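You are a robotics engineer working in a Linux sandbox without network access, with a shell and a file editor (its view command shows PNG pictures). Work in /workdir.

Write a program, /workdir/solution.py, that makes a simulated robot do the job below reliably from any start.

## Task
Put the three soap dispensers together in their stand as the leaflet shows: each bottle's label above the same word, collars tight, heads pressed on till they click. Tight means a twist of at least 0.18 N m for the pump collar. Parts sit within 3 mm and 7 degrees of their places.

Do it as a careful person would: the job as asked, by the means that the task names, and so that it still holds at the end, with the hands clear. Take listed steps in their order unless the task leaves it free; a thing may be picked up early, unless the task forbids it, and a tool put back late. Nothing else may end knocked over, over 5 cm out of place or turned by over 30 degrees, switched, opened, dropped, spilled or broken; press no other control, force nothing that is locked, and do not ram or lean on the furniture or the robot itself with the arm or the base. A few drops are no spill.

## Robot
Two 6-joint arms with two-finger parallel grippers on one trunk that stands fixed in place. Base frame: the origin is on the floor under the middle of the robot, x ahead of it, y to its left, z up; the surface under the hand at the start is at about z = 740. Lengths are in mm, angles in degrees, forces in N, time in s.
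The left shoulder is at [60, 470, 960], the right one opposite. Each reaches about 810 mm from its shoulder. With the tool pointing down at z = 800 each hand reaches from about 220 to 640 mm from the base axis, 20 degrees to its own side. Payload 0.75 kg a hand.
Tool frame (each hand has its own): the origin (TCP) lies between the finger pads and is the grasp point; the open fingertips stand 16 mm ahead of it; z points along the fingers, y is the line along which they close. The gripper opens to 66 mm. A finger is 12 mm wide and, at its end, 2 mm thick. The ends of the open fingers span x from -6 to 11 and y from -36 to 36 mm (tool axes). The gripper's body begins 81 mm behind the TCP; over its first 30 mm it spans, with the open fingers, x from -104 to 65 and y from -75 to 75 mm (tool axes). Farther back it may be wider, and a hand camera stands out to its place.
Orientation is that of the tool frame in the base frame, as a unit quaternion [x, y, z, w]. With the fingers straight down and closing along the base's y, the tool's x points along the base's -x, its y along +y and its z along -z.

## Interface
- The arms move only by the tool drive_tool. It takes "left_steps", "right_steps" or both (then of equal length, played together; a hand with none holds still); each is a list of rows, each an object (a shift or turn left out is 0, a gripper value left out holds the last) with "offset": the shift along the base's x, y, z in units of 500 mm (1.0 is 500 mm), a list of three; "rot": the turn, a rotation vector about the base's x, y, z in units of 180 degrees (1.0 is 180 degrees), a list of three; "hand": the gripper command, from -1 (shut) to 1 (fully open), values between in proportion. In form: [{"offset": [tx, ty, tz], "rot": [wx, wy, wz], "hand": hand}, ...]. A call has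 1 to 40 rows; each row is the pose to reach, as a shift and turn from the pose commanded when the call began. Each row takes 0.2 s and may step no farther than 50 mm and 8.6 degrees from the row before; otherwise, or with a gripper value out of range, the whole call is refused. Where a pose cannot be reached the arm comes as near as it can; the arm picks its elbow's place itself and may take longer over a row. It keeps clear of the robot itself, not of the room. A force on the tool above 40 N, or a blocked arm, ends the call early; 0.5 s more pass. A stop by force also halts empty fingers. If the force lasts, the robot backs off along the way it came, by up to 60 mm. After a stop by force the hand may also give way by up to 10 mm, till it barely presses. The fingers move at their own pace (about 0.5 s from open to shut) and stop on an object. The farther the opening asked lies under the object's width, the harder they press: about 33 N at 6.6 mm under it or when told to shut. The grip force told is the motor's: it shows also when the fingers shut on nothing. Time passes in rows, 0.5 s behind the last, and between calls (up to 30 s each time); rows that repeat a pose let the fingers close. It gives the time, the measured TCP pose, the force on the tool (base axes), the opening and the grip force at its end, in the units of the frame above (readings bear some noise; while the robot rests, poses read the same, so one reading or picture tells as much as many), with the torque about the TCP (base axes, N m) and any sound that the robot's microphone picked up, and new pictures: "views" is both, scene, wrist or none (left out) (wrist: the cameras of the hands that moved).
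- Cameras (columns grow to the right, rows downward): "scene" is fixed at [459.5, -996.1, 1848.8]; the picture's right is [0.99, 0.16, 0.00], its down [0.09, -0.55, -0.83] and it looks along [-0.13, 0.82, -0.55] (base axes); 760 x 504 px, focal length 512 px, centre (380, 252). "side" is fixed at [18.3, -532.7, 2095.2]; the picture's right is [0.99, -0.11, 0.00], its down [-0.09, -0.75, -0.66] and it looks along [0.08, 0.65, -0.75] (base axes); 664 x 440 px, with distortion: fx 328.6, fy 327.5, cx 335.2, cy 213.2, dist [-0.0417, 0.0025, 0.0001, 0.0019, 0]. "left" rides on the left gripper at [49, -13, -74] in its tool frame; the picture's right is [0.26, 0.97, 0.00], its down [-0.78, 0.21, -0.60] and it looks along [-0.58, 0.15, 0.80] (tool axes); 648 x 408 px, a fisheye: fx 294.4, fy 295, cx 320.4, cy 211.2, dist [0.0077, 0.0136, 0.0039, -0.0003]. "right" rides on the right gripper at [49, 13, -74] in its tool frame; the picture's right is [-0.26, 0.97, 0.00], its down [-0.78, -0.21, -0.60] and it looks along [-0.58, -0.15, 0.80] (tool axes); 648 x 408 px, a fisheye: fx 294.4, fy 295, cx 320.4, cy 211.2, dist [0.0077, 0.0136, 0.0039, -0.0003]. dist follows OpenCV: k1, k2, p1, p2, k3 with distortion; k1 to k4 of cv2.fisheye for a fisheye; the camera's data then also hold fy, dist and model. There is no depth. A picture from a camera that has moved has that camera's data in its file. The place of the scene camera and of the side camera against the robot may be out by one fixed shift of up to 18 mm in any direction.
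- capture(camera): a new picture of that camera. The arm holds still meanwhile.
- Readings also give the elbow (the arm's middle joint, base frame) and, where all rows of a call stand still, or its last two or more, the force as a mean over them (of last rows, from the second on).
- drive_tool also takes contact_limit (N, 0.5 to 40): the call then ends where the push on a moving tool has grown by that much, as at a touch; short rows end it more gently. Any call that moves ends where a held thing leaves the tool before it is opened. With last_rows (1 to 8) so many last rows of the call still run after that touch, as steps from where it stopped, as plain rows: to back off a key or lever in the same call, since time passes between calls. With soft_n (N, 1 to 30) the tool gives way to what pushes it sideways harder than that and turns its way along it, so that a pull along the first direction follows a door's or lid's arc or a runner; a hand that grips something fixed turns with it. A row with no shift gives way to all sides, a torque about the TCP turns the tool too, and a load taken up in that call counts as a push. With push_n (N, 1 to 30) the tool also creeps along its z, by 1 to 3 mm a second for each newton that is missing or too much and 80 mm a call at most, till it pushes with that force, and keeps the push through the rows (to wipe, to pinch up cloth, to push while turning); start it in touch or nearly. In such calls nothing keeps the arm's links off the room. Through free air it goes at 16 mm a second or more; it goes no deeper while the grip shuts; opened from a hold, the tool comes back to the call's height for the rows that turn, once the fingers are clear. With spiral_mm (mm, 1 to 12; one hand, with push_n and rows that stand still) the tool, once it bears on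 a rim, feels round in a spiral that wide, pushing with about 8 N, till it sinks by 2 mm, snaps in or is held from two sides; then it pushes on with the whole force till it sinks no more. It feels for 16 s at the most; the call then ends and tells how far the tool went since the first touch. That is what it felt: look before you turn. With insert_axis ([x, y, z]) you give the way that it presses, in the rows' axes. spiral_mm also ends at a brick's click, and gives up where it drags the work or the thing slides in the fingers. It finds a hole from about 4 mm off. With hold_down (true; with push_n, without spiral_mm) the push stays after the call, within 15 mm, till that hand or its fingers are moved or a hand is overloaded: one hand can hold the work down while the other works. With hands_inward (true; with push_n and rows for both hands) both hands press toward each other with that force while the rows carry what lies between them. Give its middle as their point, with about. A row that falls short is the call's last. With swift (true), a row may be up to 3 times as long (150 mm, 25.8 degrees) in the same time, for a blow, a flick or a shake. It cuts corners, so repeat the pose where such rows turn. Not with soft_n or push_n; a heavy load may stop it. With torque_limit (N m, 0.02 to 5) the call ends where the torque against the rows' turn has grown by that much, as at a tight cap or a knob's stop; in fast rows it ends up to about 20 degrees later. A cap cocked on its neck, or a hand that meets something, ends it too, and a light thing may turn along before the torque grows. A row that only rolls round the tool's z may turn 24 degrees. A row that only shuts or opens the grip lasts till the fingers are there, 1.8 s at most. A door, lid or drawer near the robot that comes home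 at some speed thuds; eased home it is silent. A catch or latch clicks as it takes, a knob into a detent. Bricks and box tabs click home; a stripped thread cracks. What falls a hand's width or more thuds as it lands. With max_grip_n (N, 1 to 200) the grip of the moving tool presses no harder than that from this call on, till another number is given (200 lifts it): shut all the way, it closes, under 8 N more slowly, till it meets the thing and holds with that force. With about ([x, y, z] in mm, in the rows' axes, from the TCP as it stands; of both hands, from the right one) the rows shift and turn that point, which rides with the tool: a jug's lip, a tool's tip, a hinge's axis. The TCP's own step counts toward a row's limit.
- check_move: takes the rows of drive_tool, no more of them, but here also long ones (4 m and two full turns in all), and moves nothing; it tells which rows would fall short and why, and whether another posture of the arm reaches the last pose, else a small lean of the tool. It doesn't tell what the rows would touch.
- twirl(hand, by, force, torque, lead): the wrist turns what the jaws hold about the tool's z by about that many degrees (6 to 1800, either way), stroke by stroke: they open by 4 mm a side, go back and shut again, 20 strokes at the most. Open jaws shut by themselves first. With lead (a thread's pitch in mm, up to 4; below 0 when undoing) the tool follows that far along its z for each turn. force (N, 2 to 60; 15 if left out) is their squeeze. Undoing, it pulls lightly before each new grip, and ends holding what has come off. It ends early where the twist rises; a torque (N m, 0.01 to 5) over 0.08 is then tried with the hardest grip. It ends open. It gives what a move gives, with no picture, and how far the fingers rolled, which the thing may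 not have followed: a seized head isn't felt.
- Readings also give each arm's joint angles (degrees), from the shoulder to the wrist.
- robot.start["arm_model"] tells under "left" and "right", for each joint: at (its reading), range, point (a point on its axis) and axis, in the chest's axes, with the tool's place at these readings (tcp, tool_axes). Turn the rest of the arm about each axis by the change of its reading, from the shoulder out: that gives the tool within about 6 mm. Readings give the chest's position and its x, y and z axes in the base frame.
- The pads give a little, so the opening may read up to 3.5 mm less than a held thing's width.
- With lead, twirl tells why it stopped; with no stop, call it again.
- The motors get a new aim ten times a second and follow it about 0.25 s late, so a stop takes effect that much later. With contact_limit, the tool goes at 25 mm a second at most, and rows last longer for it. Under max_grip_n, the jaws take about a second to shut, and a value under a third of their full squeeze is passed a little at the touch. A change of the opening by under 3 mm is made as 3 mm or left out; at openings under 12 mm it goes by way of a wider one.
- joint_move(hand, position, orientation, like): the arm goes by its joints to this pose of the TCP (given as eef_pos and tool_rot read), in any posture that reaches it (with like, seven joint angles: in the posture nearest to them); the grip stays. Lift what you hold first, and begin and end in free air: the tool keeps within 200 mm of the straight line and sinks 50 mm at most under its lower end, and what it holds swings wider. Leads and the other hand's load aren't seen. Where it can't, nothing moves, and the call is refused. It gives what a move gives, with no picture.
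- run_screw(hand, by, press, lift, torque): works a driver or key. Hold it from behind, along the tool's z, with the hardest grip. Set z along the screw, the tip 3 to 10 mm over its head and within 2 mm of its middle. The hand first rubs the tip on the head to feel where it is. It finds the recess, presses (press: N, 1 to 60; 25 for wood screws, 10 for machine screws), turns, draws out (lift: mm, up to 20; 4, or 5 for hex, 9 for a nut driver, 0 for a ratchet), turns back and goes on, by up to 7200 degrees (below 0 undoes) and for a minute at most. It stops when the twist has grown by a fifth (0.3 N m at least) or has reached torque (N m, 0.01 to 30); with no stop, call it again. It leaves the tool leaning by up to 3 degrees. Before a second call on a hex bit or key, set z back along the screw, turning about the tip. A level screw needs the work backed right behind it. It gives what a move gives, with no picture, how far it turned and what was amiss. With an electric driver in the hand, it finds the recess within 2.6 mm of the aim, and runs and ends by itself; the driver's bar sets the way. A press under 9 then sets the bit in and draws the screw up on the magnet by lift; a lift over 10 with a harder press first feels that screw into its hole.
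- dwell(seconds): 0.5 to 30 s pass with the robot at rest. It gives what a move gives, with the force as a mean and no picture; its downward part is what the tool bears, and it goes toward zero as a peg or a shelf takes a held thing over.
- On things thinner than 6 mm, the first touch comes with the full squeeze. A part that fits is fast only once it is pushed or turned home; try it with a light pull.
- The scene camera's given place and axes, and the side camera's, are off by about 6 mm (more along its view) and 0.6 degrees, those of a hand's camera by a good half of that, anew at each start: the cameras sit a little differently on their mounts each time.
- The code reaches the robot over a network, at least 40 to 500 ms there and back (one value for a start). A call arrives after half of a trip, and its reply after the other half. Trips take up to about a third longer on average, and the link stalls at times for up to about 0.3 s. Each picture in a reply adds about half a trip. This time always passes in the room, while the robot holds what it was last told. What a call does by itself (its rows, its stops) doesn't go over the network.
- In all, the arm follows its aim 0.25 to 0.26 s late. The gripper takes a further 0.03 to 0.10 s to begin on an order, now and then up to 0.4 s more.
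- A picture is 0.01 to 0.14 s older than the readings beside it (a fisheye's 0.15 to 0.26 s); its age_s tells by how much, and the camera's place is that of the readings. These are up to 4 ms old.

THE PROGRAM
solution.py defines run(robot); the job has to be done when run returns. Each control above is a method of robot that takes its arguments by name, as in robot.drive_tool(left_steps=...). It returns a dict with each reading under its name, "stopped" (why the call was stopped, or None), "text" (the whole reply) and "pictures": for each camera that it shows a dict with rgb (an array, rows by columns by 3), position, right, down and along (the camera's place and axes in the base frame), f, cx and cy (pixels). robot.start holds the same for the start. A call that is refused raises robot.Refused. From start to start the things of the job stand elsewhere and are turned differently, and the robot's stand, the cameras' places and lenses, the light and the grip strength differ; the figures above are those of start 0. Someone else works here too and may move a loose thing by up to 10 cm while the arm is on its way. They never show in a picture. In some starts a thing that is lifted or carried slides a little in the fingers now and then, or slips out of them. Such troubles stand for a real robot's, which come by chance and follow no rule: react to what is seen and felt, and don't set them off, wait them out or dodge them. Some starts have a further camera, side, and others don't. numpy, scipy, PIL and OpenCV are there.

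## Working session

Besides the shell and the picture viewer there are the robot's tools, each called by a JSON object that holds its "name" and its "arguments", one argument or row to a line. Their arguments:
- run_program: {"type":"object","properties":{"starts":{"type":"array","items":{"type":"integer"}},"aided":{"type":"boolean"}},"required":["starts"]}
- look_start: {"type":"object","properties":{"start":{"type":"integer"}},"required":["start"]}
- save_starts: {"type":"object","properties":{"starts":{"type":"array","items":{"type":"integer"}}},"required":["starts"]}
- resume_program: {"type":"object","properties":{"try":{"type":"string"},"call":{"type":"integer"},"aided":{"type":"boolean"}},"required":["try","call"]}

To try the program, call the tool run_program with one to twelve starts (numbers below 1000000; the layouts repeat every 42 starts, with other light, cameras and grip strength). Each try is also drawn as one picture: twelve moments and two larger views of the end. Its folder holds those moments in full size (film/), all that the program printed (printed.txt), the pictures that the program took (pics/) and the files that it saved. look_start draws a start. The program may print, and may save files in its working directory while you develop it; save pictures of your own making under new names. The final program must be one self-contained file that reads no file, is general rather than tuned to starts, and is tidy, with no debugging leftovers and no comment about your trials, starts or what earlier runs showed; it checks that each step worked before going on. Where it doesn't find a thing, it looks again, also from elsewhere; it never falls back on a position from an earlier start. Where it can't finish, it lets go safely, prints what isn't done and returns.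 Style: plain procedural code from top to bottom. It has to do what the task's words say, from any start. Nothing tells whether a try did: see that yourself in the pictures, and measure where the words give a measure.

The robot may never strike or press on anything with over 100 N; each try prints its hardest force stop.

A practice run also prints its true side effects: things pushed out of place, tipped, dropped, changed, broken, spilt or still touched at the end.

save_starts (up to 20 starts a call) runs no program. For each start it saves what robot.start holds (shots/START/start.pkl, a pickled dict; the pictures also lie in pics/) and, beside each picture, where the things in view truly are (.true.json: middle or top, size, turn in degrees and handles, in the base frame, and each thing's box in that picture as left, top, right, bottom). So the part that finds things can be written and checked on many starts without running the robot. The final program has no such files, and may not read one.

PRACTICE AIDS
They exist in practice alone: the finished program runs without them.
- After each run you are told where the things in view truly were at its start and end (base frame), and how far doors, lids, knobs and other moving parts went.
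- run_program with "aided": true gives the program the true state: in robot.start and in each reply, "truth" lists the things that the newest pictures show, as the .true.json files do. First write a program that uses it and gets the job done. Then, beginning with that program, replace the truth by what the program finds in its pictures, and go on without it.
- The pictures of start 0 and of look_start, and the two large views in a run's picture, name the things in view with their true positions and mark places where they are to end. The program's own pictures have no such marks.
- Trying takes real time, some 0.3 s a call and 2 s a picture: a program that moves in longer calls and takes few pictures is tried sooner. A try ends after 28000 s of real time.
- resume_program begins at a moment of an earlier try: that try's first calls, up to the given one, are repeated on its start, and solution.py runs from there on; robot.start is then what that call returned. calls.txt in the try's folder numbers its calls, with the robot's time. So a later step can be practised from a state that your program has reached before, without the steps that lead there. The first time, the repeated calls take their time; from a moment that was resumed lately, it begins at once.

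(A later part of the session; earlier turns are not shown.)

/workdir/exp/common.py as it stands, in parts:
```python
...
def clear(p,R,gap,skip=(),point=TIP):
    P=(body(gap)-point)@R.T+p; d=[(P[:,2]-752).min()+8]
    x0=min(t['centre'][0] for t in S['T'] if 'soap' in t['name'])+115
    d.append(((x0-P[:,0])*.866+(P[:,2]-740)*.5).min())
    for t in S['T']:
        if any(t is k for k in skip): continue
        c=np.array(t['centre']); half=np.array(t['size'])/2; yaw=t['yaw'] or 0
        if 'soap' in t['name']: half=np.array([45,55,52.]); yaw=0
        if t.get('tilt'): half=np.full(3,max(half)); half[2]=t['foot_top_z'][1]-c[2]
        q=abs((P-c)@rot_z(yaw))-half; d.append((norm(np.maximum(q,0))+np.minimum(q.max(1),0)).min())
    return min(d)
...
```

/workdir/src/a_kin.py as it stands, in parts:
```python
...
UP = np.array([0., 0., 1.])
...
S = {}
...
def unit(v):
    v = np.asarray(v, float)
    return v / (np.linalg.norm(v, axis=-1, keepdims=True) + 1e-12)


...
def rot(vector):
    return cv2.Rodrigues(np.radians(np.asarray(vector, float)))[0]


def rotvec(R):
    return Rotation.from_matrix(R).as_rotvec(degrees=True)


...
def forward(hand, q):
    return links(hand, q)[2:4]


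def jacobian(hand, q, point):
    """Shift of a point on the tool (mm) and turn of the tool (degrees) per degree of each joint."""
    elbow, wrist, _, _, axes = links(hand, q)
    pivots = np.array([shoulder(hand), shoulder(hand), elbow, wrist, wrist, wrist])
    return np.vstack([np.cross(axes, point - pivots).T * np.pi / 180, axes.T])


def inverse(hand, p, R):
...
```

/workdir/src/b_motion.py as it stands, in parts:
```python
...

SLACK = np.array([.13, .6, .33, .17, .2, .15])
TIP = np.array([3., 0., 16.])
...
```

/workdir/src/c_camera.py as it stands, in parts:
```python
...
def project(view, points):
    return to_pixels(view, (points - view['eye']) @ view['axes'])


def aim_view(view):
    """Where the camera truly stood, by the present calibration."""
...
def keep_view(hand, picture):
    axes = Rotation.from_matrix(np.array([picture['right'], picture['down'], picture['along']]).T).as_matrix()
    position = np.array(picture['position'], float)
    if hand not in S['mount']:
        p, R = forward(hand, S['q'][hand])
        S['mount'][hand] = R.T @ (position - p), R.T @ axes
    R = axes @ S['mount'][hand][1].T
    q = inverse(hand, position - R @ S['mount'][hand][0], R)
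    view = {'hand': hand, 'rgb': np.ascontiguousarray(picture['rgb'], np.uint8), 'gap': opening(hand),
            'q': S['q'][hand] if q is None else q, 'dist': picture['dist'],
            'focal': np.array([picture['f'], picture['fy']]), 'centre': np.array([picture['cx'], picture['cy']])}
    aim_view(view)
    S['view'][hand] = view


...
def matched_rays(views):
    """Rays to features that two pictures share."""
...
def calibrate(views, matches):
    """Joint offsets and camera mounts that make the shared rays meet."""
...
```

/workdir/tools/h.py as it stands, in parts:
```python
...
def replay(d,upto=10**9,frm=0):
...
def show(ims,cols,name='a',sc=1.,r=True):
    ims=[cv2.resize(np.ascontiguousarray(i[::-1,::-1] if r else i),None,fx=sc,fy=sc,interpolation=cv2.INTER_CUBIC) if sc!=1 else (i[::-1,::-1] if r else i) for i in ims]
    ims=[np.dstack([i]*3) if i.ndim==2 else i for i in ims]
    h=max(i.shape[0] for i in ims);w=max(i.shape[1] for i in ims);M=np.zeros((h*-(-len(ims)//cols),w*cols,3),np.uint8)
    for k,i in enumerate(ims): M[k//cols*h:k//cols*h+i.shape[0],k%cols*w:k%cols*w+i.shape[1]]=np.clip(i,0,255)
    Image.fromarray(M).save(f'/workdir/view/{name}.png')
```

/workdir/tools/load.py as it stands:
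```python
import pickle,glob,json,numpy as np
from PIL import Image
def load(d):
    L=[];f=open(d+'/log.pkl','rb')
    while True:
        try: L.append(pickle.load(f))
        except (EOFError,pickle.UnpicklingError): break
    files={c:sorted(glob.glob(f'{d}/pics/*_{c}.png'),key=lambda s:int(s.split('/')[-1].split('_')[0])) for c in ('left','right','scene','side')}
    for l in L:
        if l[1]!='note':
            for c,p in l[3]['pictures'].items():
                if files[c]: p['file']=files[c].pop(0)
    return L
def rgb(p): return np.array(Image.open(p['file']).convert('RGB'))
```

View /workdir/runs/009_start44/film.png

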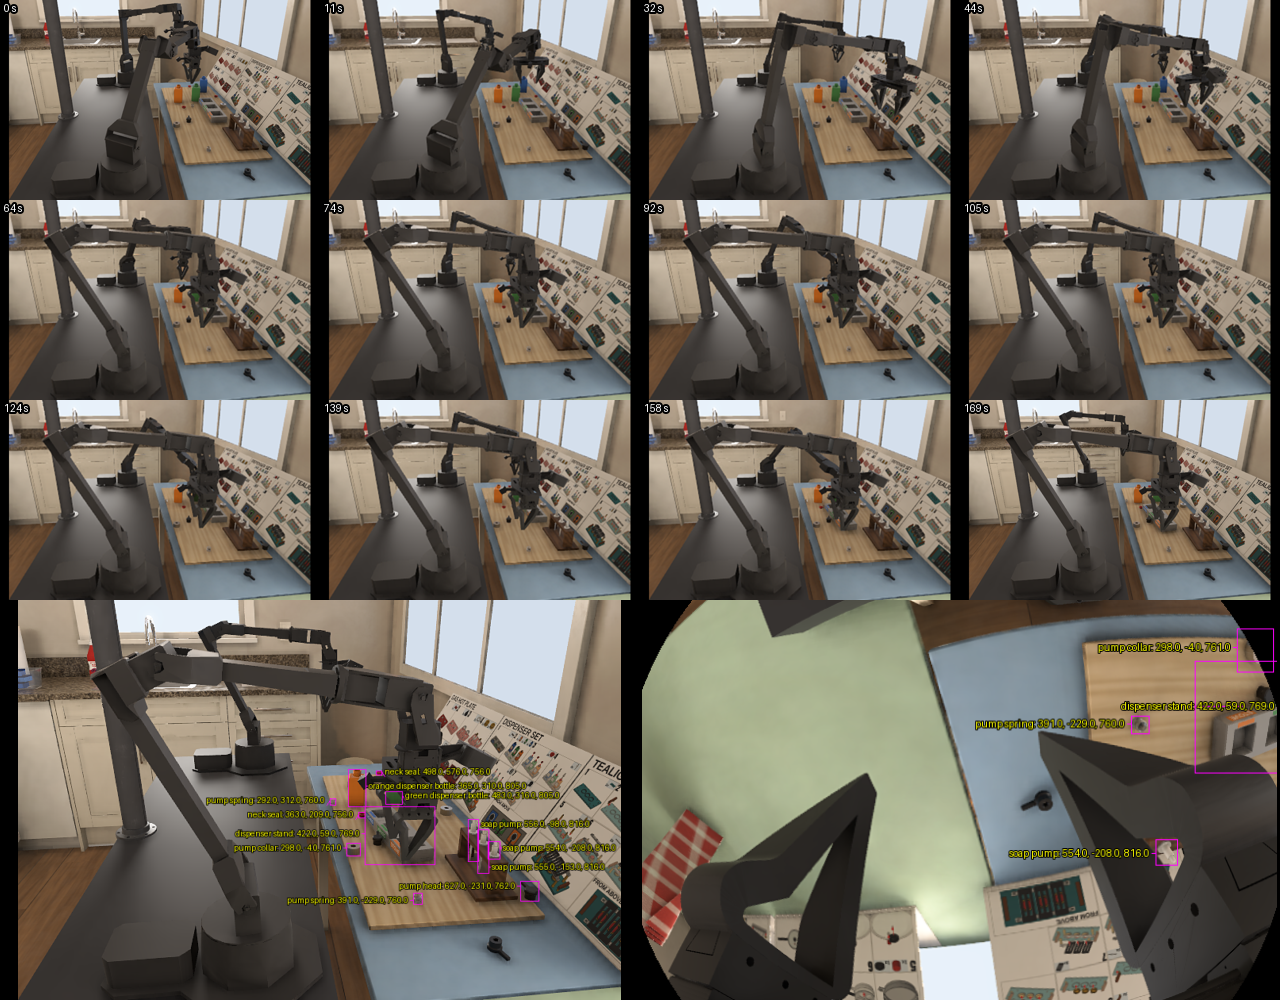

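```bash
cd /workdir; cat > /tmp/st.py <<'E'
exec(open('/workdir/tools/h.py').read())
KK=[]
for s in (44,48,49,50,52,53,72):
    L=load(f'runs/009_start{s}'); h='left'
    o=L[0][3]; p=np.array(o[h+'_eef_pos']); R=Rotation.from_quat(o[h+'_tool_rot']).as_matrix(); rows=[]; nt=[l[0] for l in L if l[1]=='note' and l[2]=='touch'][0]
    for l in L[1:]:
        if l[1]=='note': continue
        o=l[3]; st=l[2].get(h+'_steps')
        if o['stopped']: break
        if st: p=p+500*np.array(st[-1]['offset']); R=rot(180*np.array(st[-1]['rot']))@R
        pm=np.array(o[h+'_eef_pos']); q=inverse(h,pm,Rotation.from_quat(o[h+'_tool_rot']).as_matrix()); c=inverse(h,p,R)
        J=jacobian(h,q,pm); tau=(J[:3].T@o[h+'_ft_force'])*180/np.pi/1000+J[3:].T@o[h+'_wrist_torque']
        rows.append((l[0],len(st or []),c,q,tau))
    T=[r for r in rows if r[0]>nt][-5:]
    du=(T[-1][2]-T[-1][3])-(T[0][2]-T[0][3]); dt=T[-1][4]-T[0][4]; print(s,'K',-dt/du,du)
    if s in(50,53):
        for a,b in zip(rows,rows[1:]):
            if 13<b[0]<=min(nt,38): print(b[0],b[1],'dc',(b[2]-a[2]),'u',(b[2]-b[3]))
E
python /tmp/st.py | sed 's/  */ /g'
```

```text
Traceback (most recent call last):
  File "/tmp/st.py", line 10, in <module>
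    if st: p=p+500*np.array(st[-1]['offset']); R=rot(180*np.array(st[-1]['rot']))@R
                                                                  ~~~~~~^^^^^^^
KeyError: 'rot'
```

```bash
cd /workdir; sed -i "s/st\[-1\]\['rot'\]/st[-1].get('rot',[0,0,0])/" /tmp/st.py; python /tmp/st.py | sed 's/  */ /g'
```

```text
44 K [8.55 3.34 5.68 5.74 5.2 0.17] [ 0.04 1.45 0.15 0.08 -0.15 -0.59]
48 K [ -7.96 5.29 -15.72 2.11 1.59 -0.04] [ 0.01 1.61 -0.1 -0.03 -1.25 0.06]
49 K [ 7.69 5.53 -176.93 -0.07 1.67 -0.17] [-0.01 1.73 -0.01 0.15 -1.51 -0.14]
50 K [ 1.21 4.56 5.26 1.36 2.35 -0.43] [ 0.04 1.64 -0.13 -0.02 -1.25 0.08]
14 14 dc [ 33.39 39.31 -27.04 -0.89 -11.71 13.5 ] u [ 0.11 0.61 -0.93 -0.11 0.13 0.04]
15 6 dc [ -0.32 7.01 7.85 0.31 -14.27 -0.58] u [-0.04 0.8 -0.28 0.02 0.07 0. ]
16 3 dc [-0.04 5.79 -3.02 0.07 -3.16 0.28] u [ 0.04 0.8 -1.17 -0.1 0.02 0.21]
17 2 dc [ 0.25 0. -0.19 -0.33 -0.3 -0.31] u [ 0.21 0.76 -1.22 -0.19 0.17 -0.1 ]
18 2 dc [-0.3 2.44 2.06 0.32 -3.8 -0.02] u [-0.01 0.99 -0.7 -0.13 0.4 0.19]
19 2 dc [ 0.25 -0.01 0.67 -0.32 -0.67 0.27] u [ 0.2 0.87 -0.58 -0.37 0.23 0.36]
20 2 dc [ 0. 0.01 -0.88 -0.01 0.71 0.09] u [ 0.2 0.8 -1.26 -0.35 0.4 0.43]
21 2 dc [ 0. 0. -0.22 0.22 -0.22 0.09] u [ 0.29 0.73 -1.25 -0.61 0.36 0.92]
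22 2 dc [ 0.03 0. -0.14 -0.35 0.6 0.39] u [ 0.21 0.68 -1.26 -0.09 0.78 0.04]
23 2 dc [ 0.06 -0. 0. 0.28 -0.48 -0.59] u [ 0.22 0.68 -1.24 -0.22 0.45 0.03]
24 2 dc [-0.29 2.09 0.83 -0.15 -1.77 -0.13] u [-0.04 0.91 -0.76 -0.17 0.43 -0. ]
25 2 dc [-0.01 0. -0. 0.21 -0.42 -0.02] u [ 0. 0.79 -0.83 -0.1 0.25 0.24]
26 2 dc [ 0.07 0.01 -0.77 0.03 0.92 0.25] u [ 0.08 0.77 -1.39 -0.1 0.74 0.52]
27 2 dc [ 0.15 0. -0.21 0. 0.1 0.16] u [ 0.2 0.72 -1.23 -0.04 0.37 0.51]
28 2 dc [-0.07 0. -0. 0.04 -0.26 0.03] u [ 0.17 0.73 -1.26 -0.41 0.3 0.63]
29 2 dc [ 0.09 0. 0. -0.29 -0.04 0.05] u [ 0.24 0.7 -1.05 -0.62 0.18 0.48]
30 9 dc [ 0. -15.44 -11.06 0.07 25.62 0.04] u [ 0.11 -0.81 -0.94 -0.29 0.31 0.19]
31 2 dc [-0.16 -3.17 4.68 0.14 -1.8 -0.38] u [-0.05 -1.13 0.26 -0.11 -0.35 -0.23]
32 7 dc [ -0.02 7.91 8.71 -0.02 -15.38 -0.23] u [-0.03 0.83 -0.17 -0.12 -0.16 -0.12]
33 3 dc [-0.04 6.18 -3.38 0.02 -3.08 -0.02] u [ 0.03 0.77 -1.19 -0.18 0.03 0.4 ]
34 2 dc [ 0.25 0.01 -0.41 0.03 0.42 0.4 ] u [ 0.11 0.63 -1.01 -0.1 0.26 0.03]
35 2 dc [-0.24 -0. 0. -0. 0.11 -0.24] u [-0.14 0.61 -0.97 -0.11 0.33 -0.21]
36 2 dc [-0.08 -0. 0. 0. 0.07 -0.24] u [-0.21 0.61 -0.97 -0.11 0.41 -0.45]
37 2 dc [-0.08 -0. 0. 0. 0.07 -0.24] u [-0.02 0.6 -0.96 -0.3 0.29 0.39]
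38 2 dc [ 0.22 0. -0. -0.25 -0.38 0.65] u [ 0.13 0.59 -0.91 -0.31 -0.08 0.15]
52 K [ 1.75 4.04 4.19 -0.33 3.14 0.1 ] [ 0.07 1.45 -0.26 -0.11 -0.95 0.26]
53 K [-130.4 5.32 7.57 -4.45 2.77 0.11] [ 0. 1.27 0.19 0.04 -0.54 0.14]
14 15 dc [ 16.43 51.61 -45.76 -0.45 -4.95 -3.66] u [ 0.4 0.5 -0.25 -0.95 -0.91 0.32]
15 6 dc [ 0.07 5.7 8.27 -0.21 -13.92 0.25] u [ 0.48 0.82 -0.06 -1.06 -0.31 0.8 ]
16 3 dc [ 0.55 5.21 -3.84 -0.06 -1.66 0.74] u [ 0.47 0.43 -0.41 -1.06 -0.83 0.91]
17 2 dc [-0. -0. -0.6 0.01 0.79 0.01] u [ 0.49 0.43 -0.66 -1.12 -0.14 0.98]
18 2 dc [-0.36 2. 2.94 -0.1 -4.7 -0.06] u [ 0.17 1.23 -0.71 -1.12 0.05 0.92]
19 2 dc [-0.01 -0. 0. 0.08 -0.5 -0.16] u [ 0.27 0.78 -0.52 -1.14 -0.64 1.04]
20 2 dc [ 0.25 0.01 -1.18 -0.06 0.82 0.24] u [ 0.48 0.48 -0.52 -1.32 -0.56 1.2 ]
21 2 dc [ 0. -0. -0. -0.15 0.84 0.12] u [ 0.46 0.5 -0.56 -1.19 -0.21 1.16]
22 2 dc [ 0.01 1.93 0.95 0.28 -3.09 0.1 ] u [ 0.52 0.84 -0.16 -1.2 -0.28 1.29]
23 2 dc [ 0.02 -0. 0. -0.28 0.9 -0.02] u [ 0.39 0.7 -0.16 -0.99 -0.04 0.85]
24 2 dc [-0.23 0. -1.15 0.27 0.62 -0.28] u [ 0.22 0.78 -0.98 -0.92 -0.03 0.64]
25 9 dc [ 0. -12.78 -11.27 0.13 23.24 -0.44] u [ 0.24 -1.47 0.17 -1.02 -0.79 0.42]
26 2 dc [-0.35 -4.09 6.02 -0.28 -3.33 -0.53] u [ 0.1 -1.39 1.22 -0.99 -1.28 0. ]
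27 7 dc [ -0.12 6.83 8.99 0.26 -14.24 -0. ] u [ 0.06 0.62 0.27 -0.88 -0.46 0.4 ]
28 3 dc [ 0.69 5.85 -4.33 -0.06 -1.54 0.8 ] u [ 0.49 1.02 -1.53 -1.08 0.13 0.96]
29 2 dc [ 0.12 0.02 -0.38 -0.3 -0.9 0.29] u [ 0.49 0.77 -1.15 -1.17 -0.37 1.04]
30 2 dc [ 0.01 -0. -0.01 0.32 0.73 0.08] u [ 0.42 0.72 -0.84 -0.81 -0.28 1.02]
31 3 dc [-0.39 2.34 1.53 0.04 -3.32 -0.36] u [ 0.28 1.02 -0.44 -1.08 -0.23 1.1 ]
32 2 dc [ 0.25 -0. 0.56 -0.31 -0.39 0.27] u [ 0.52 0.97 -0.34 -1.15 -0.28 1.11]
33 2 dc [ 0.04 -0. -0. 0.32 0.64 0.03] u [ 0.47 0.73 -0.24 -1.09 -0.03 1.2 ]
34 2 dc [-0.27 0.01 -0.99 -0.32 0.43 0.07] u [ 0.32 0.65 -0.88 -1.37 -0.23 1.03]
35 2 dc [ 0.26 -0. 0.01 -0.14 -0.32 -0.28] u [ 0.46 0.59 -0.76 -1.1 -0.55 0.76]
36 2 dc [-0.25 1.62 1.23 0.3 -2.47 0. ] u [ 0.23 1.02 -0.37 -1.18 -0.45 1.04]
37 9 dc [ 0. -13.11 -12.08 -0.05 23.64 -0.31] u [ 0.3 -1.59 0.55 -1.11 -0.98 0.78]
38 2 dc [-0.34 -3.65 5.83 -0.13 -2.44 -0.39] u [ 0.26 -1.36 1.11 -1.27 -1.07 0.5 ]
72 K [-33566.15 5.92 -8.13 -0.55 1.79 -0.02] [ 0. 1.38 -0.07 0.12 -1.35 -0.07]
```

```bash
cd /workdir; cat > /tmp/st.py <<'E'
exec(open('/workdir/tools/h.py').read())
for s in (50,53,57):
    L=load(f'runs/009_start{s}'); h='left'; D=[];M=[];P=[]
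    for l in L:
        if l[1]=='note': continue
        o=l[3]; pm=np.array(o[h+'_eef_pos']); Rq=Rotation.from_quat(o[h+'_tool_rot']).as_matrix(); q=inverse(h,pm,Rq); j=np.delete(o[h+'_joint angles'],2)
        p,R=forward(h,j); D.append(np.r_[p-pm,rotvec(R.T@Rq)])
        if h in o['pictures']:
            im=o['pictures'][h]; A=Rotation.from_matrix(np.array([im['right'],im['down'],im['along']]).T).as_matrix()
            M.append(np.r_[R.T@(im['position']-pm),rotvec(R.T@A),Rq.T@(im['position']-pm),rotvec(Rq.T@A),A.T@(im['position']-pm)])
    D=np.array(D);M=np.array(M); print(s,'joints vs pose',D.mean(0),D.std(0)); print(' mount by joints',M[:,:6].mean(0),M[:,:6].std(0),'\n by quat',M[:,6:12].std(0),'cam',M[:,12:].mean(0),M[:,12:].std(0))
print(o['text'][:1500])
E
python /tmp/st.py | sed 's/  */ /g'
```

```text
50 joints vs pose [ 0.26 -0.22 -0.18 0. -0.05 -0.04] [0.26 0.26 0.27 0.06 0.07 0.06]
 mount by joints [ 48.43 -13.01 -74.01 -31.23 -24.08 72.36] [0.51 0.4 0.16 0.06 0.07 0.04] 
 by quat [0.47 0.38 0.18 0.07 0.09 0.05] cam [ -0.19 4.1 -89.3 ] [0.47 0.45 0.31]
53 joints vs pose [ 0.31 -0.13 -0.21 0. -0.04 -0.05] [0.22 0.31 0.32 0.05 0.06 0.06]
 mount by joints [ 48.69 -12.66 -74.04 -31.2 -23.91 72.28] [0.43 0.47 0.11 0.11 0.09 0.04] 
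 by quat [0.42 0.44 0.08 0.1 0.09 0.05] cam [ 0.41 3.81 -89.43] [0.54 0.4 0.24]
57 joints vs pose [ 0.27 -0.09 -0.15 -0. -0.04 -0.04] [0.28 0.33 0.37 0.06 0.06 0.06]
 mount by joints [ 48.85 -12.73 -74.12 -31.21 -24. 72.36] [0.33 0.41 0.23 0.04 0.05 0.04] 
 by quat [0.33 0.42 0.22 0.05 0.04 0.04] cam [ 0.25 3.81 -89.6 ] [0.38 0.31 0.29]
clock: 355.6
left_eef_pos: [288.0, 446.9, 1020.7]
left_tool_rot: [0.03, 0.999, -0.016, 0.016]
left_ft_force: [0.1, 0.7, -4.8]
left_wrist_torque: [-0.13, -0.2, 0.04]
left_opening: 66.0
left_grip_force: 0.0
left_joint angles: [4.2, -25.4, 0.0, 122.4, 1.8, 81.2, 0.6]
left_elbow: [-14.9, 476.1, 1255.9]
right_eef_pos: [285.3, -444.9, 1030.3]
right_tool_rot: [0.026, 0.999, 0.022, 0.024]
right_ft_force: [0.3, -0.7, -1.9]
right_wrist_torque: [0.07, -0.26, 0.0]
right_opening: 66.0
right_grip_force: 0.0
right_joint angles: [4.4, -26.9, 0.0, 121.7, 2.3, 82.2, 7.1]
right_elbow: [-22.9, -476.0, 1253.8]
left joints allow a turn about the tool's z of: [170.0, -170.0]
chest position: [0.2, 0.2, 959.8]
chest axes: [[1.0, 0.0, 0.0], [0.0, 1.0, 0.0], [0.0, 0.0, 1.0]]
```

```bash
cd /workdir; cat > /tmp/st.py <<'E'
exec(open('/workdir/tools/h.py').read())
L=load('runs/009_start57'); h='left'
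for l in L[:16]+L[20:45]:
    if l[1]=='note' or h not in l[3]['pictures']: continue
    o=l[3]; im=o['pictures'][h];  pm=np.array(o[h+'_eef_pos']); Rq=Rotation.from_quat(o[h+'_tool_rot']).as_matrix()
    print(l[0],im['position'],o[h+'_eef_pos'],Rq.T@(im['position']-pm),im['age_s'],np.round(o[h+'_joint angles']))
E
python /tmp/st.py | sed 's/  */ /g'
```

```text
0 [ 245.5 184. 1169.9] [293.8, 197.6, 1095.5] [ 48.87 -12.81 -74.17] 0.211 [49. 1. 0. 82. 0. 98. 49.]
1 [ 285. 226.5 1076.7] [328.7, 231.6, 998.4] [ 49.05 -12.81 -74.14] 0.216 [40. 4. 0. 97. 3. 83. 30.]
2 [ 276.9 415.4 1081.4] [319.8, 427.5, 1003.5] [ 49.26 -12.65 -73.95] 0.232 [ 8. -14. 0. 116. 1. 83. 8.]
3 [ 295.5 597.1 1073.9] [339.1, 621.3, 999.2] [ 48.76 -12.59 -74.37] 0.224 [-29. -6. 0. 109. 0. 78. -14.]
4 [ 485.5 697.8 1057.8] [520.3, 660.7, 983.8] [ 49.01 -13.26 -74.07] 0.205 [-23. 30. 0. 61. 1. 90. -83.]
5 [ 513.6 477.3 1064.7] [502.0, 520.3, 987.3] [ 48.35 -12.31 -74.06] 0.206 [-8. 20. 0. 77. 4. 87. 76.]
6 [ 451.7 409. 1064.8] [499.5, 420.5, 989.8] [ 48.99 -12.84 -74.01] 0.222 [ 6. 18. 0. 80. 1. 83. 6.]
7 [ 494.6 248.8 1063.3] [490.1, 301.0, 991.0] [ 48.41 -12.26 -74.01] 0.226 [ 22. 22. 0. 72. -1. 87. 102.]
8 [ 417.8 204.2 1055.4] [479.4, 200.5, 989.9] [ 49.32 -13.1 -74.12] 0.219 [34. 22. 0. 73. -3. 76. 19.]
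9 [ 415.1 176.3 1059.8] [430.9, 128.8, 985.2] [ 48.99 -13.25 -74.13] 0.232 [ 42. 32. 0. 58. 1. 91. -43.]
10 [ 280.2 53.4 1068.4] [331.1, 60.1, 994.8] [ 49.21 -12.63 -73.97] 0.209 [57. 29. 0. 61. -1. 92. 47.]
14 [557.2 613.3 872. ] [610.0, 608.2, 799.5] [ 49.07 -12.77 -74.16] 0.226 [-15. 54. 0. 54. 2. 71. -33.]
20 [550.6 498.6 813.4] [564.0, 584.2, 793.0] [ 48.21 -12.18 -73.83] 0.22 [ 2. 42. 0. 91. -58. 52. 114.]
23 [550.9 497.9 807.1] [563.8, 583.7, 786.0] [ 48.4 -12.15 -74.05] 0.224 [ 2. 43. 0. 90. -57. 52. 113.]
27 [529.9 99.8 883.8] [496.3, 134.0, 808.5] [ 48.23 -12.48 -74.08] 0.214 [ 37. 49. 0. 61. 2. 69. 154.]
30 [433.7 75.5 867. ] [500.6, 101.2, 812.8] [ 49.04 -12.39 -74.27] 0.218 [ 45. 46. 0. 68. -19. 56. 67.]
33 [506.1 229.6 819.1] [520.2, 142.2, 803.7] [ 48.77 -13.4 -74.27] 0.224 [ 22. 45. 0. 84. 62. 47. -113.]
36 [391.3 97.4 812. ] [478.4, 108.0, 791.7] [ 49.01 -12.83 -74.46] 0.203 [ 52. 41. 0. 93. -67. 36. 104.]
```

```bash
cd /workdir; cat > /tmp/st.py <<'E'
exec(open('/workdir/tools/h.py').read())
for d,a,b in (('008_start0',10,19),('008_start28',10,24),('009_start50',33,40)):
  L=[l for l in load('runs/'+d) if l[1]!='note']; h='left'; q0=None
  for l in L[a:b]:
    o=l[3]; q=inverse(h,np.array(o[h+'_eef_pos']),Rotation.from_quat(o[h+'_tool_rot']).as_matrix())
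    if q0 is None: q0=q
    st=l[2]['left_steps'][-1]
    print(l[0],q-q0,o['left_joint angles'],o[h+'_eef_pos'],np.array(st['offset'])*500,np.array(st['rot'])*180)
E
python /tmp/st.py | sed 's/  */ /g'
```

```text
10 [0. 0. 0. 0. 0. 0.] [11.2, -1.6, 0.0, 102.3, -17.9, 28.1, 22.3] [558.5, 400.7, 1085.9] [160. 100. 140.] [ 7.85 -29.31 -29.31]
11 [ 0.01 -0. -0.19 -0.61 -0.06 0.41] [11.2, -1.6, 0.0, 102.1, -18.4, 28.0, 22.6] [559.4, 401.3, 1087.9] [0. 0. 0.] [0. 0. 0.]
12 [ 0.02 0.02 -0.35 -0.79 -0.33 0.71] [11.2, -1.7, 0.0, 102.0, -18.5, 27.6, 22.9] [560.5, 401.0, 1089.7] [0. 0. 0.] [0. 0. 0.]
13 [ 0.07 -0.03 -0.31 -1.38 -0.36 1.16] [11.2, -1.7, 0.0, 102.0, -19.0, 27.6, 23.2] [560.5, 401.5, 1090.3] [0. 0. 0.] [0. 0. 0.]
14 [-0.05 -0.1 -0.27 -0.47 -0.51 0.33] [11.2, -1.8, 0.0, 102.0, -18.5, 27.6, 22.9] [560.3, 401.0, 1090.5] [0. 0. 0.] [0. 0. 0.]
15 [ 0. -0.1 -0.33 -1.11 -0.43 0.91] [11.2, -1.8, 0.0, 102.0, -19.1, 27.6, 23.4] [560.5, 401.6, 1091.1] [0. 0. 0.] [0. 0. 0.]
16 [ 0.05 -0.19 -0.28 -0.44 -0.25 0.09] [11.2, -1.8, 0.0, 102.0, -18.1, 27.8, 22.2] [559.5, 400.5, 1090.6] [0. 0. 0.] [0. 0. 0.]
17 [-0.06 -0.17 -0.35 0.06 -0.57 -0.17] [11.1, -1.8, 0.0, 102.0, -17.8, 27.4, 22.1] [560.3, 400.2, 1091.6] [0. 0. 0.] [0. 0. 0.]
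18 [-0.05 -0.19 -0.38 0.17 -0.42 -0.27] [11.1, -1.9, 0.0, 102.0, -17.6, 27.6, 22.0] [560.0, 400.2, 1091.6] [0. 0. 0.] [0. 0. 0.]
10 [0. 0. 0. 0. 0. 0.] [36.8, 20.5, 0.0, 86.6, 0.7, 72.9, 6.5] [417.3, 200.4, 932.2] [ 20. -100. -30.] [ 0. 26.16 -59.01]
11 [-0.15 -0.01 0.06 0. -0.04 -0.04] [36.6, 20.5, 0.0, 86.6, 0.7, 72.9, 6.4] [417.9, 201.4, 932.0] [-0.06 0.05 -1.18] [0.09 0.12 0. ]
12 [-0.15 0.01 0.1 0. -0.11 -0.04] [36.6, 20.6, 0.0, 86.6, 0.7, 72.9, 6.4] [417.9, 201.4, 931.6] [-0.07 0.05 -1.18] [ 0.09 0.12 -0. ]
13 [-0.14 0.15 0. 0. -0.15 -0.03] [36.6, 20.6, 0.0, 86.6, 0.7, 72.8, 6.4] [418.3, 201.0, 931.0] [-0.07 0.05 -1.18] [0.09 0.12 0. ]
14 [-0.13 0.21 0.08 0. -0.28 -0.02] [36.6, 20.7, 0.0, 86.6, 0.7, 72.7, 6.4] [418.3, 200.9, 930.2] [-0.07 0.05 -1.18] [0.09 0.12 0. ]
15 [-0.15 0.85 -0. -0.03 0.03 -0.03] [36.6, 21.4, 0.0, 86.4, 0.7, 73.1, 6.4] [417.6, 201.7, 925.6] [-0.07 0.06 -1.18] [ 0.09 0.12 -0. ]
16 [-0.14 0.87 -0.06 -0.03 0.06 -0.03] [36.6, 21.5, 0.0, 86.4, 0.7, 73.2, 6.4] [417.7, 201.6, 925.7] [-0.08 0.06 -1.18] [0.09 0.12 0. ]
17 [-0.15 0.89 -0.07 -0.03 0.05 -0.04] [36.6, 21.5, 0.0, 86.4, 0.7, 73.2, 6.4] [417.8, 201.6, 925.6] [-0.08 0.06 -1.18] [ 0.09 0.12 -0. ]
18 [-0.09 0.96 -0.18 -0.07 -0.01 0.04] [36.6, 21.5, 0.0, 86.4, 0.7, 73.0, 6.4] [418.2, 200.9, 925.6] [-0.08 0.06 -1.18] [ 0.09 0.12 -0. ]
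19 [-0.06 0.94 -0.11 -0.16 -0.28 0.09] [36.6, 21.5, 0.0, 86.4, 0.7, 72.8, 6.4] [418.7, 200.6, 925.4] [-0.08 0.06 -1.18] [ 0.09 0.12 -0. ]
20 [-0.1 1.33 -0.06 -0.11 0.01 0.04] [36.6, 21.9, 0.0, 86.4, 0.7, 73.1, 6.4] [417.6, 201.6, 922.1] [-0.09 0.06 -1.18] [ 0.09 0.12 -0. ]
21 [-0.08 1.37 -0.07 -0.16 -0.14 0.07] [36.6, 22.0, 0.0, 86.4, 0.7, 72.9, 6.4] [418.0, 201.3, 921.8] [-0.09 0.07 -1.18] [0.09 0.12 0. ]
22 [-0.13 1.42 -0.11 -0.05 -0.19 -0.01] [36.6, 22.0, 0.0, 86.5, 0.7, 72.8, 6.4] [418.3, 201.1, 921.6] [-0.09 0.07 -1.18] [ 0.09 0.12 -0. ]
23 [-0.12 1.45 -0.11 -0.05 -0.21 -0. ] [36.6, 22.0, 0.0, 86.5, 0.7, 72.8, 6.4] [418.3, 201.0, 921.4] [ 0.09 -0.07 1.18] [-0.09 -0.12 0. ]
33 [0. 0. 0. 0. 0. 0.] [38.7, 25.5, 0.0, 101.1, -1.1, 50.5, 20.9] [400.5, 201.2, 826.9] [ 15.51 -12.31 -30.6 ] [-0.21 -0.18 -0.03]
34 [ 0.17 0.15 -0.58 -0.05 0.19 0.78] [38.9, 25.6, 0.0, 100.5, -1.2, 50.7, 21.7] [402.0, 198.5, 828.3] [-0.28 -2.28 1.68] [-0.03 0.03 0.18]
35 [ 0.17 0.16 -0.63 -0.05 0.22 0.78] [38.9, 25.6, 0.0, 100.5, -1.2, 50.7, 21.7] [402.1, 198.4, 828.4] [ 0.87 1.71 -0.02] [0.09 0.08 0. ]
36 [ 0.17 0.16 -0.63 -0.05 0.22 0.78] [38.9, 25.6, 0.0, 100.5, -1.2, 50.7, 21.7] [402.1, 198.4, 828.4] [ 0.17 0.63 -0.01] [ 0.06 0.05 -0.16]
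37 [-0.1 0.18 -0.64 0.15 0.4 -0.31] [38.6, 25.6, 0.0, 100.5, -1.0, 50.9, 20.8] [402.6, 200.0, 828.3] [ 0.16 0.62 -0.01] [ 0.06 0.05 -0.16]
38 [-0.03 0.19 -0.68 -0.08 0.4 0.58] [38.6, 25.7, 0.0, 100.4, -1.1, 51.0, 21.4] [402.9, 199.9, 828.4] [ 0.41 -1.66 0.07] [-0.12 -0.41 0.27]
39 [-0. 2.29 1.28 -0.08 -4.23 0.67] [38.7, 27.7, 0.0, 102.4, -1.2, 46.3, 21.6] [400.8, 201.0, 804.9] [ -5.75 3.33 -27.35] [ 0.14 0.54 -0.15]
```

```bash
cd /workdir; python - <<'E'
s=open('src/c_camera.py').read()
a=s.index("    position = np.array(picture['position'], float)"); b=s.index("    view = {'hand'")
s=s[:a]+"""    p, R = forward(hand, S['q'][hand])
    if hand not in S['mount']:
        S['mount'][hand] = R.T @ (picture['position'] - p), R.T @ axes
    q = inverse(hand, p, axes @ S['mount'][hand][1].T)
"""+s[b:]
open('src/c_camera.py','w').write(s)
s=open('src/b_motion.py').read()
s=s.replace("SLACK = np.array([.13, .6, .33, .17, .2, .15])","SLACK = np.array([.1, .8, .42, .1, .12, .1])")
open('src/b_motion.py','w').write(s)
E
cat >> tools/h.py <<'E'
def calibrated(d,upto=10**9,nsurvey=10):
    L,V=replay(d,upto); f=d+'/cal.pkl'
    if os.path.exists(f): S.update(pickle.load(open(f,'rb')))
    else:
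        Vs=[v for v in V if v['n']<=nsurvey]; calibrate(Vs,matched_rays(Vs)); pickle.dump({k:S[k] for k in ('offset','shift','lean')},open(f,'wb'))
    for v in V: aim_view(v)
    return L,V
def rectify(v,c,half,px,up=UP):
    """virtual pinhole looking at c, with world-up up; half-width in mm at c"""
    w=unit(c-v['eye']); r=unit(np.cross(w,up)) if abs(w@up)<.97 else unit(np.cross(w,v['axes'][:,1])); dn=np.cross(w,r); s=np.linspace(-half,half,px)
    return cv2.remap(v['rgb'],*project(v,c+s[None,:,None]*r+s[:,None,None]*dn).astype(np.float32).transpose(2,0,1),cv2.INTER_CUBIC)
E
cat > /tmp/c.py <<'E'
exec(open('/workdir/tools/h.py').read())
ims=[]
for s in (57,64):
    L,V=calibrated(f'runs/009_start{s}'); shots={l[0]:l[3] for l in L if l[1]=='note' and l[2]=='shot'}
    for v in V:
        if v['n'] in shots:
            t=shots[v['n']]; c=np.array(t['centre'],float); half=32
            if t['size'][2]>80: c[2]=t['foot_top_z'][1]-22; half=42
            im=rectify(v,c,half,220); cv2.putText(im,f"{s} {v['n']}",(2,12),0,.4,(255,255,0)); ims.append(im)
print(len(ims)); show(ims,8,r=False)
E
python /tmp/c.py
```

```text
47
```

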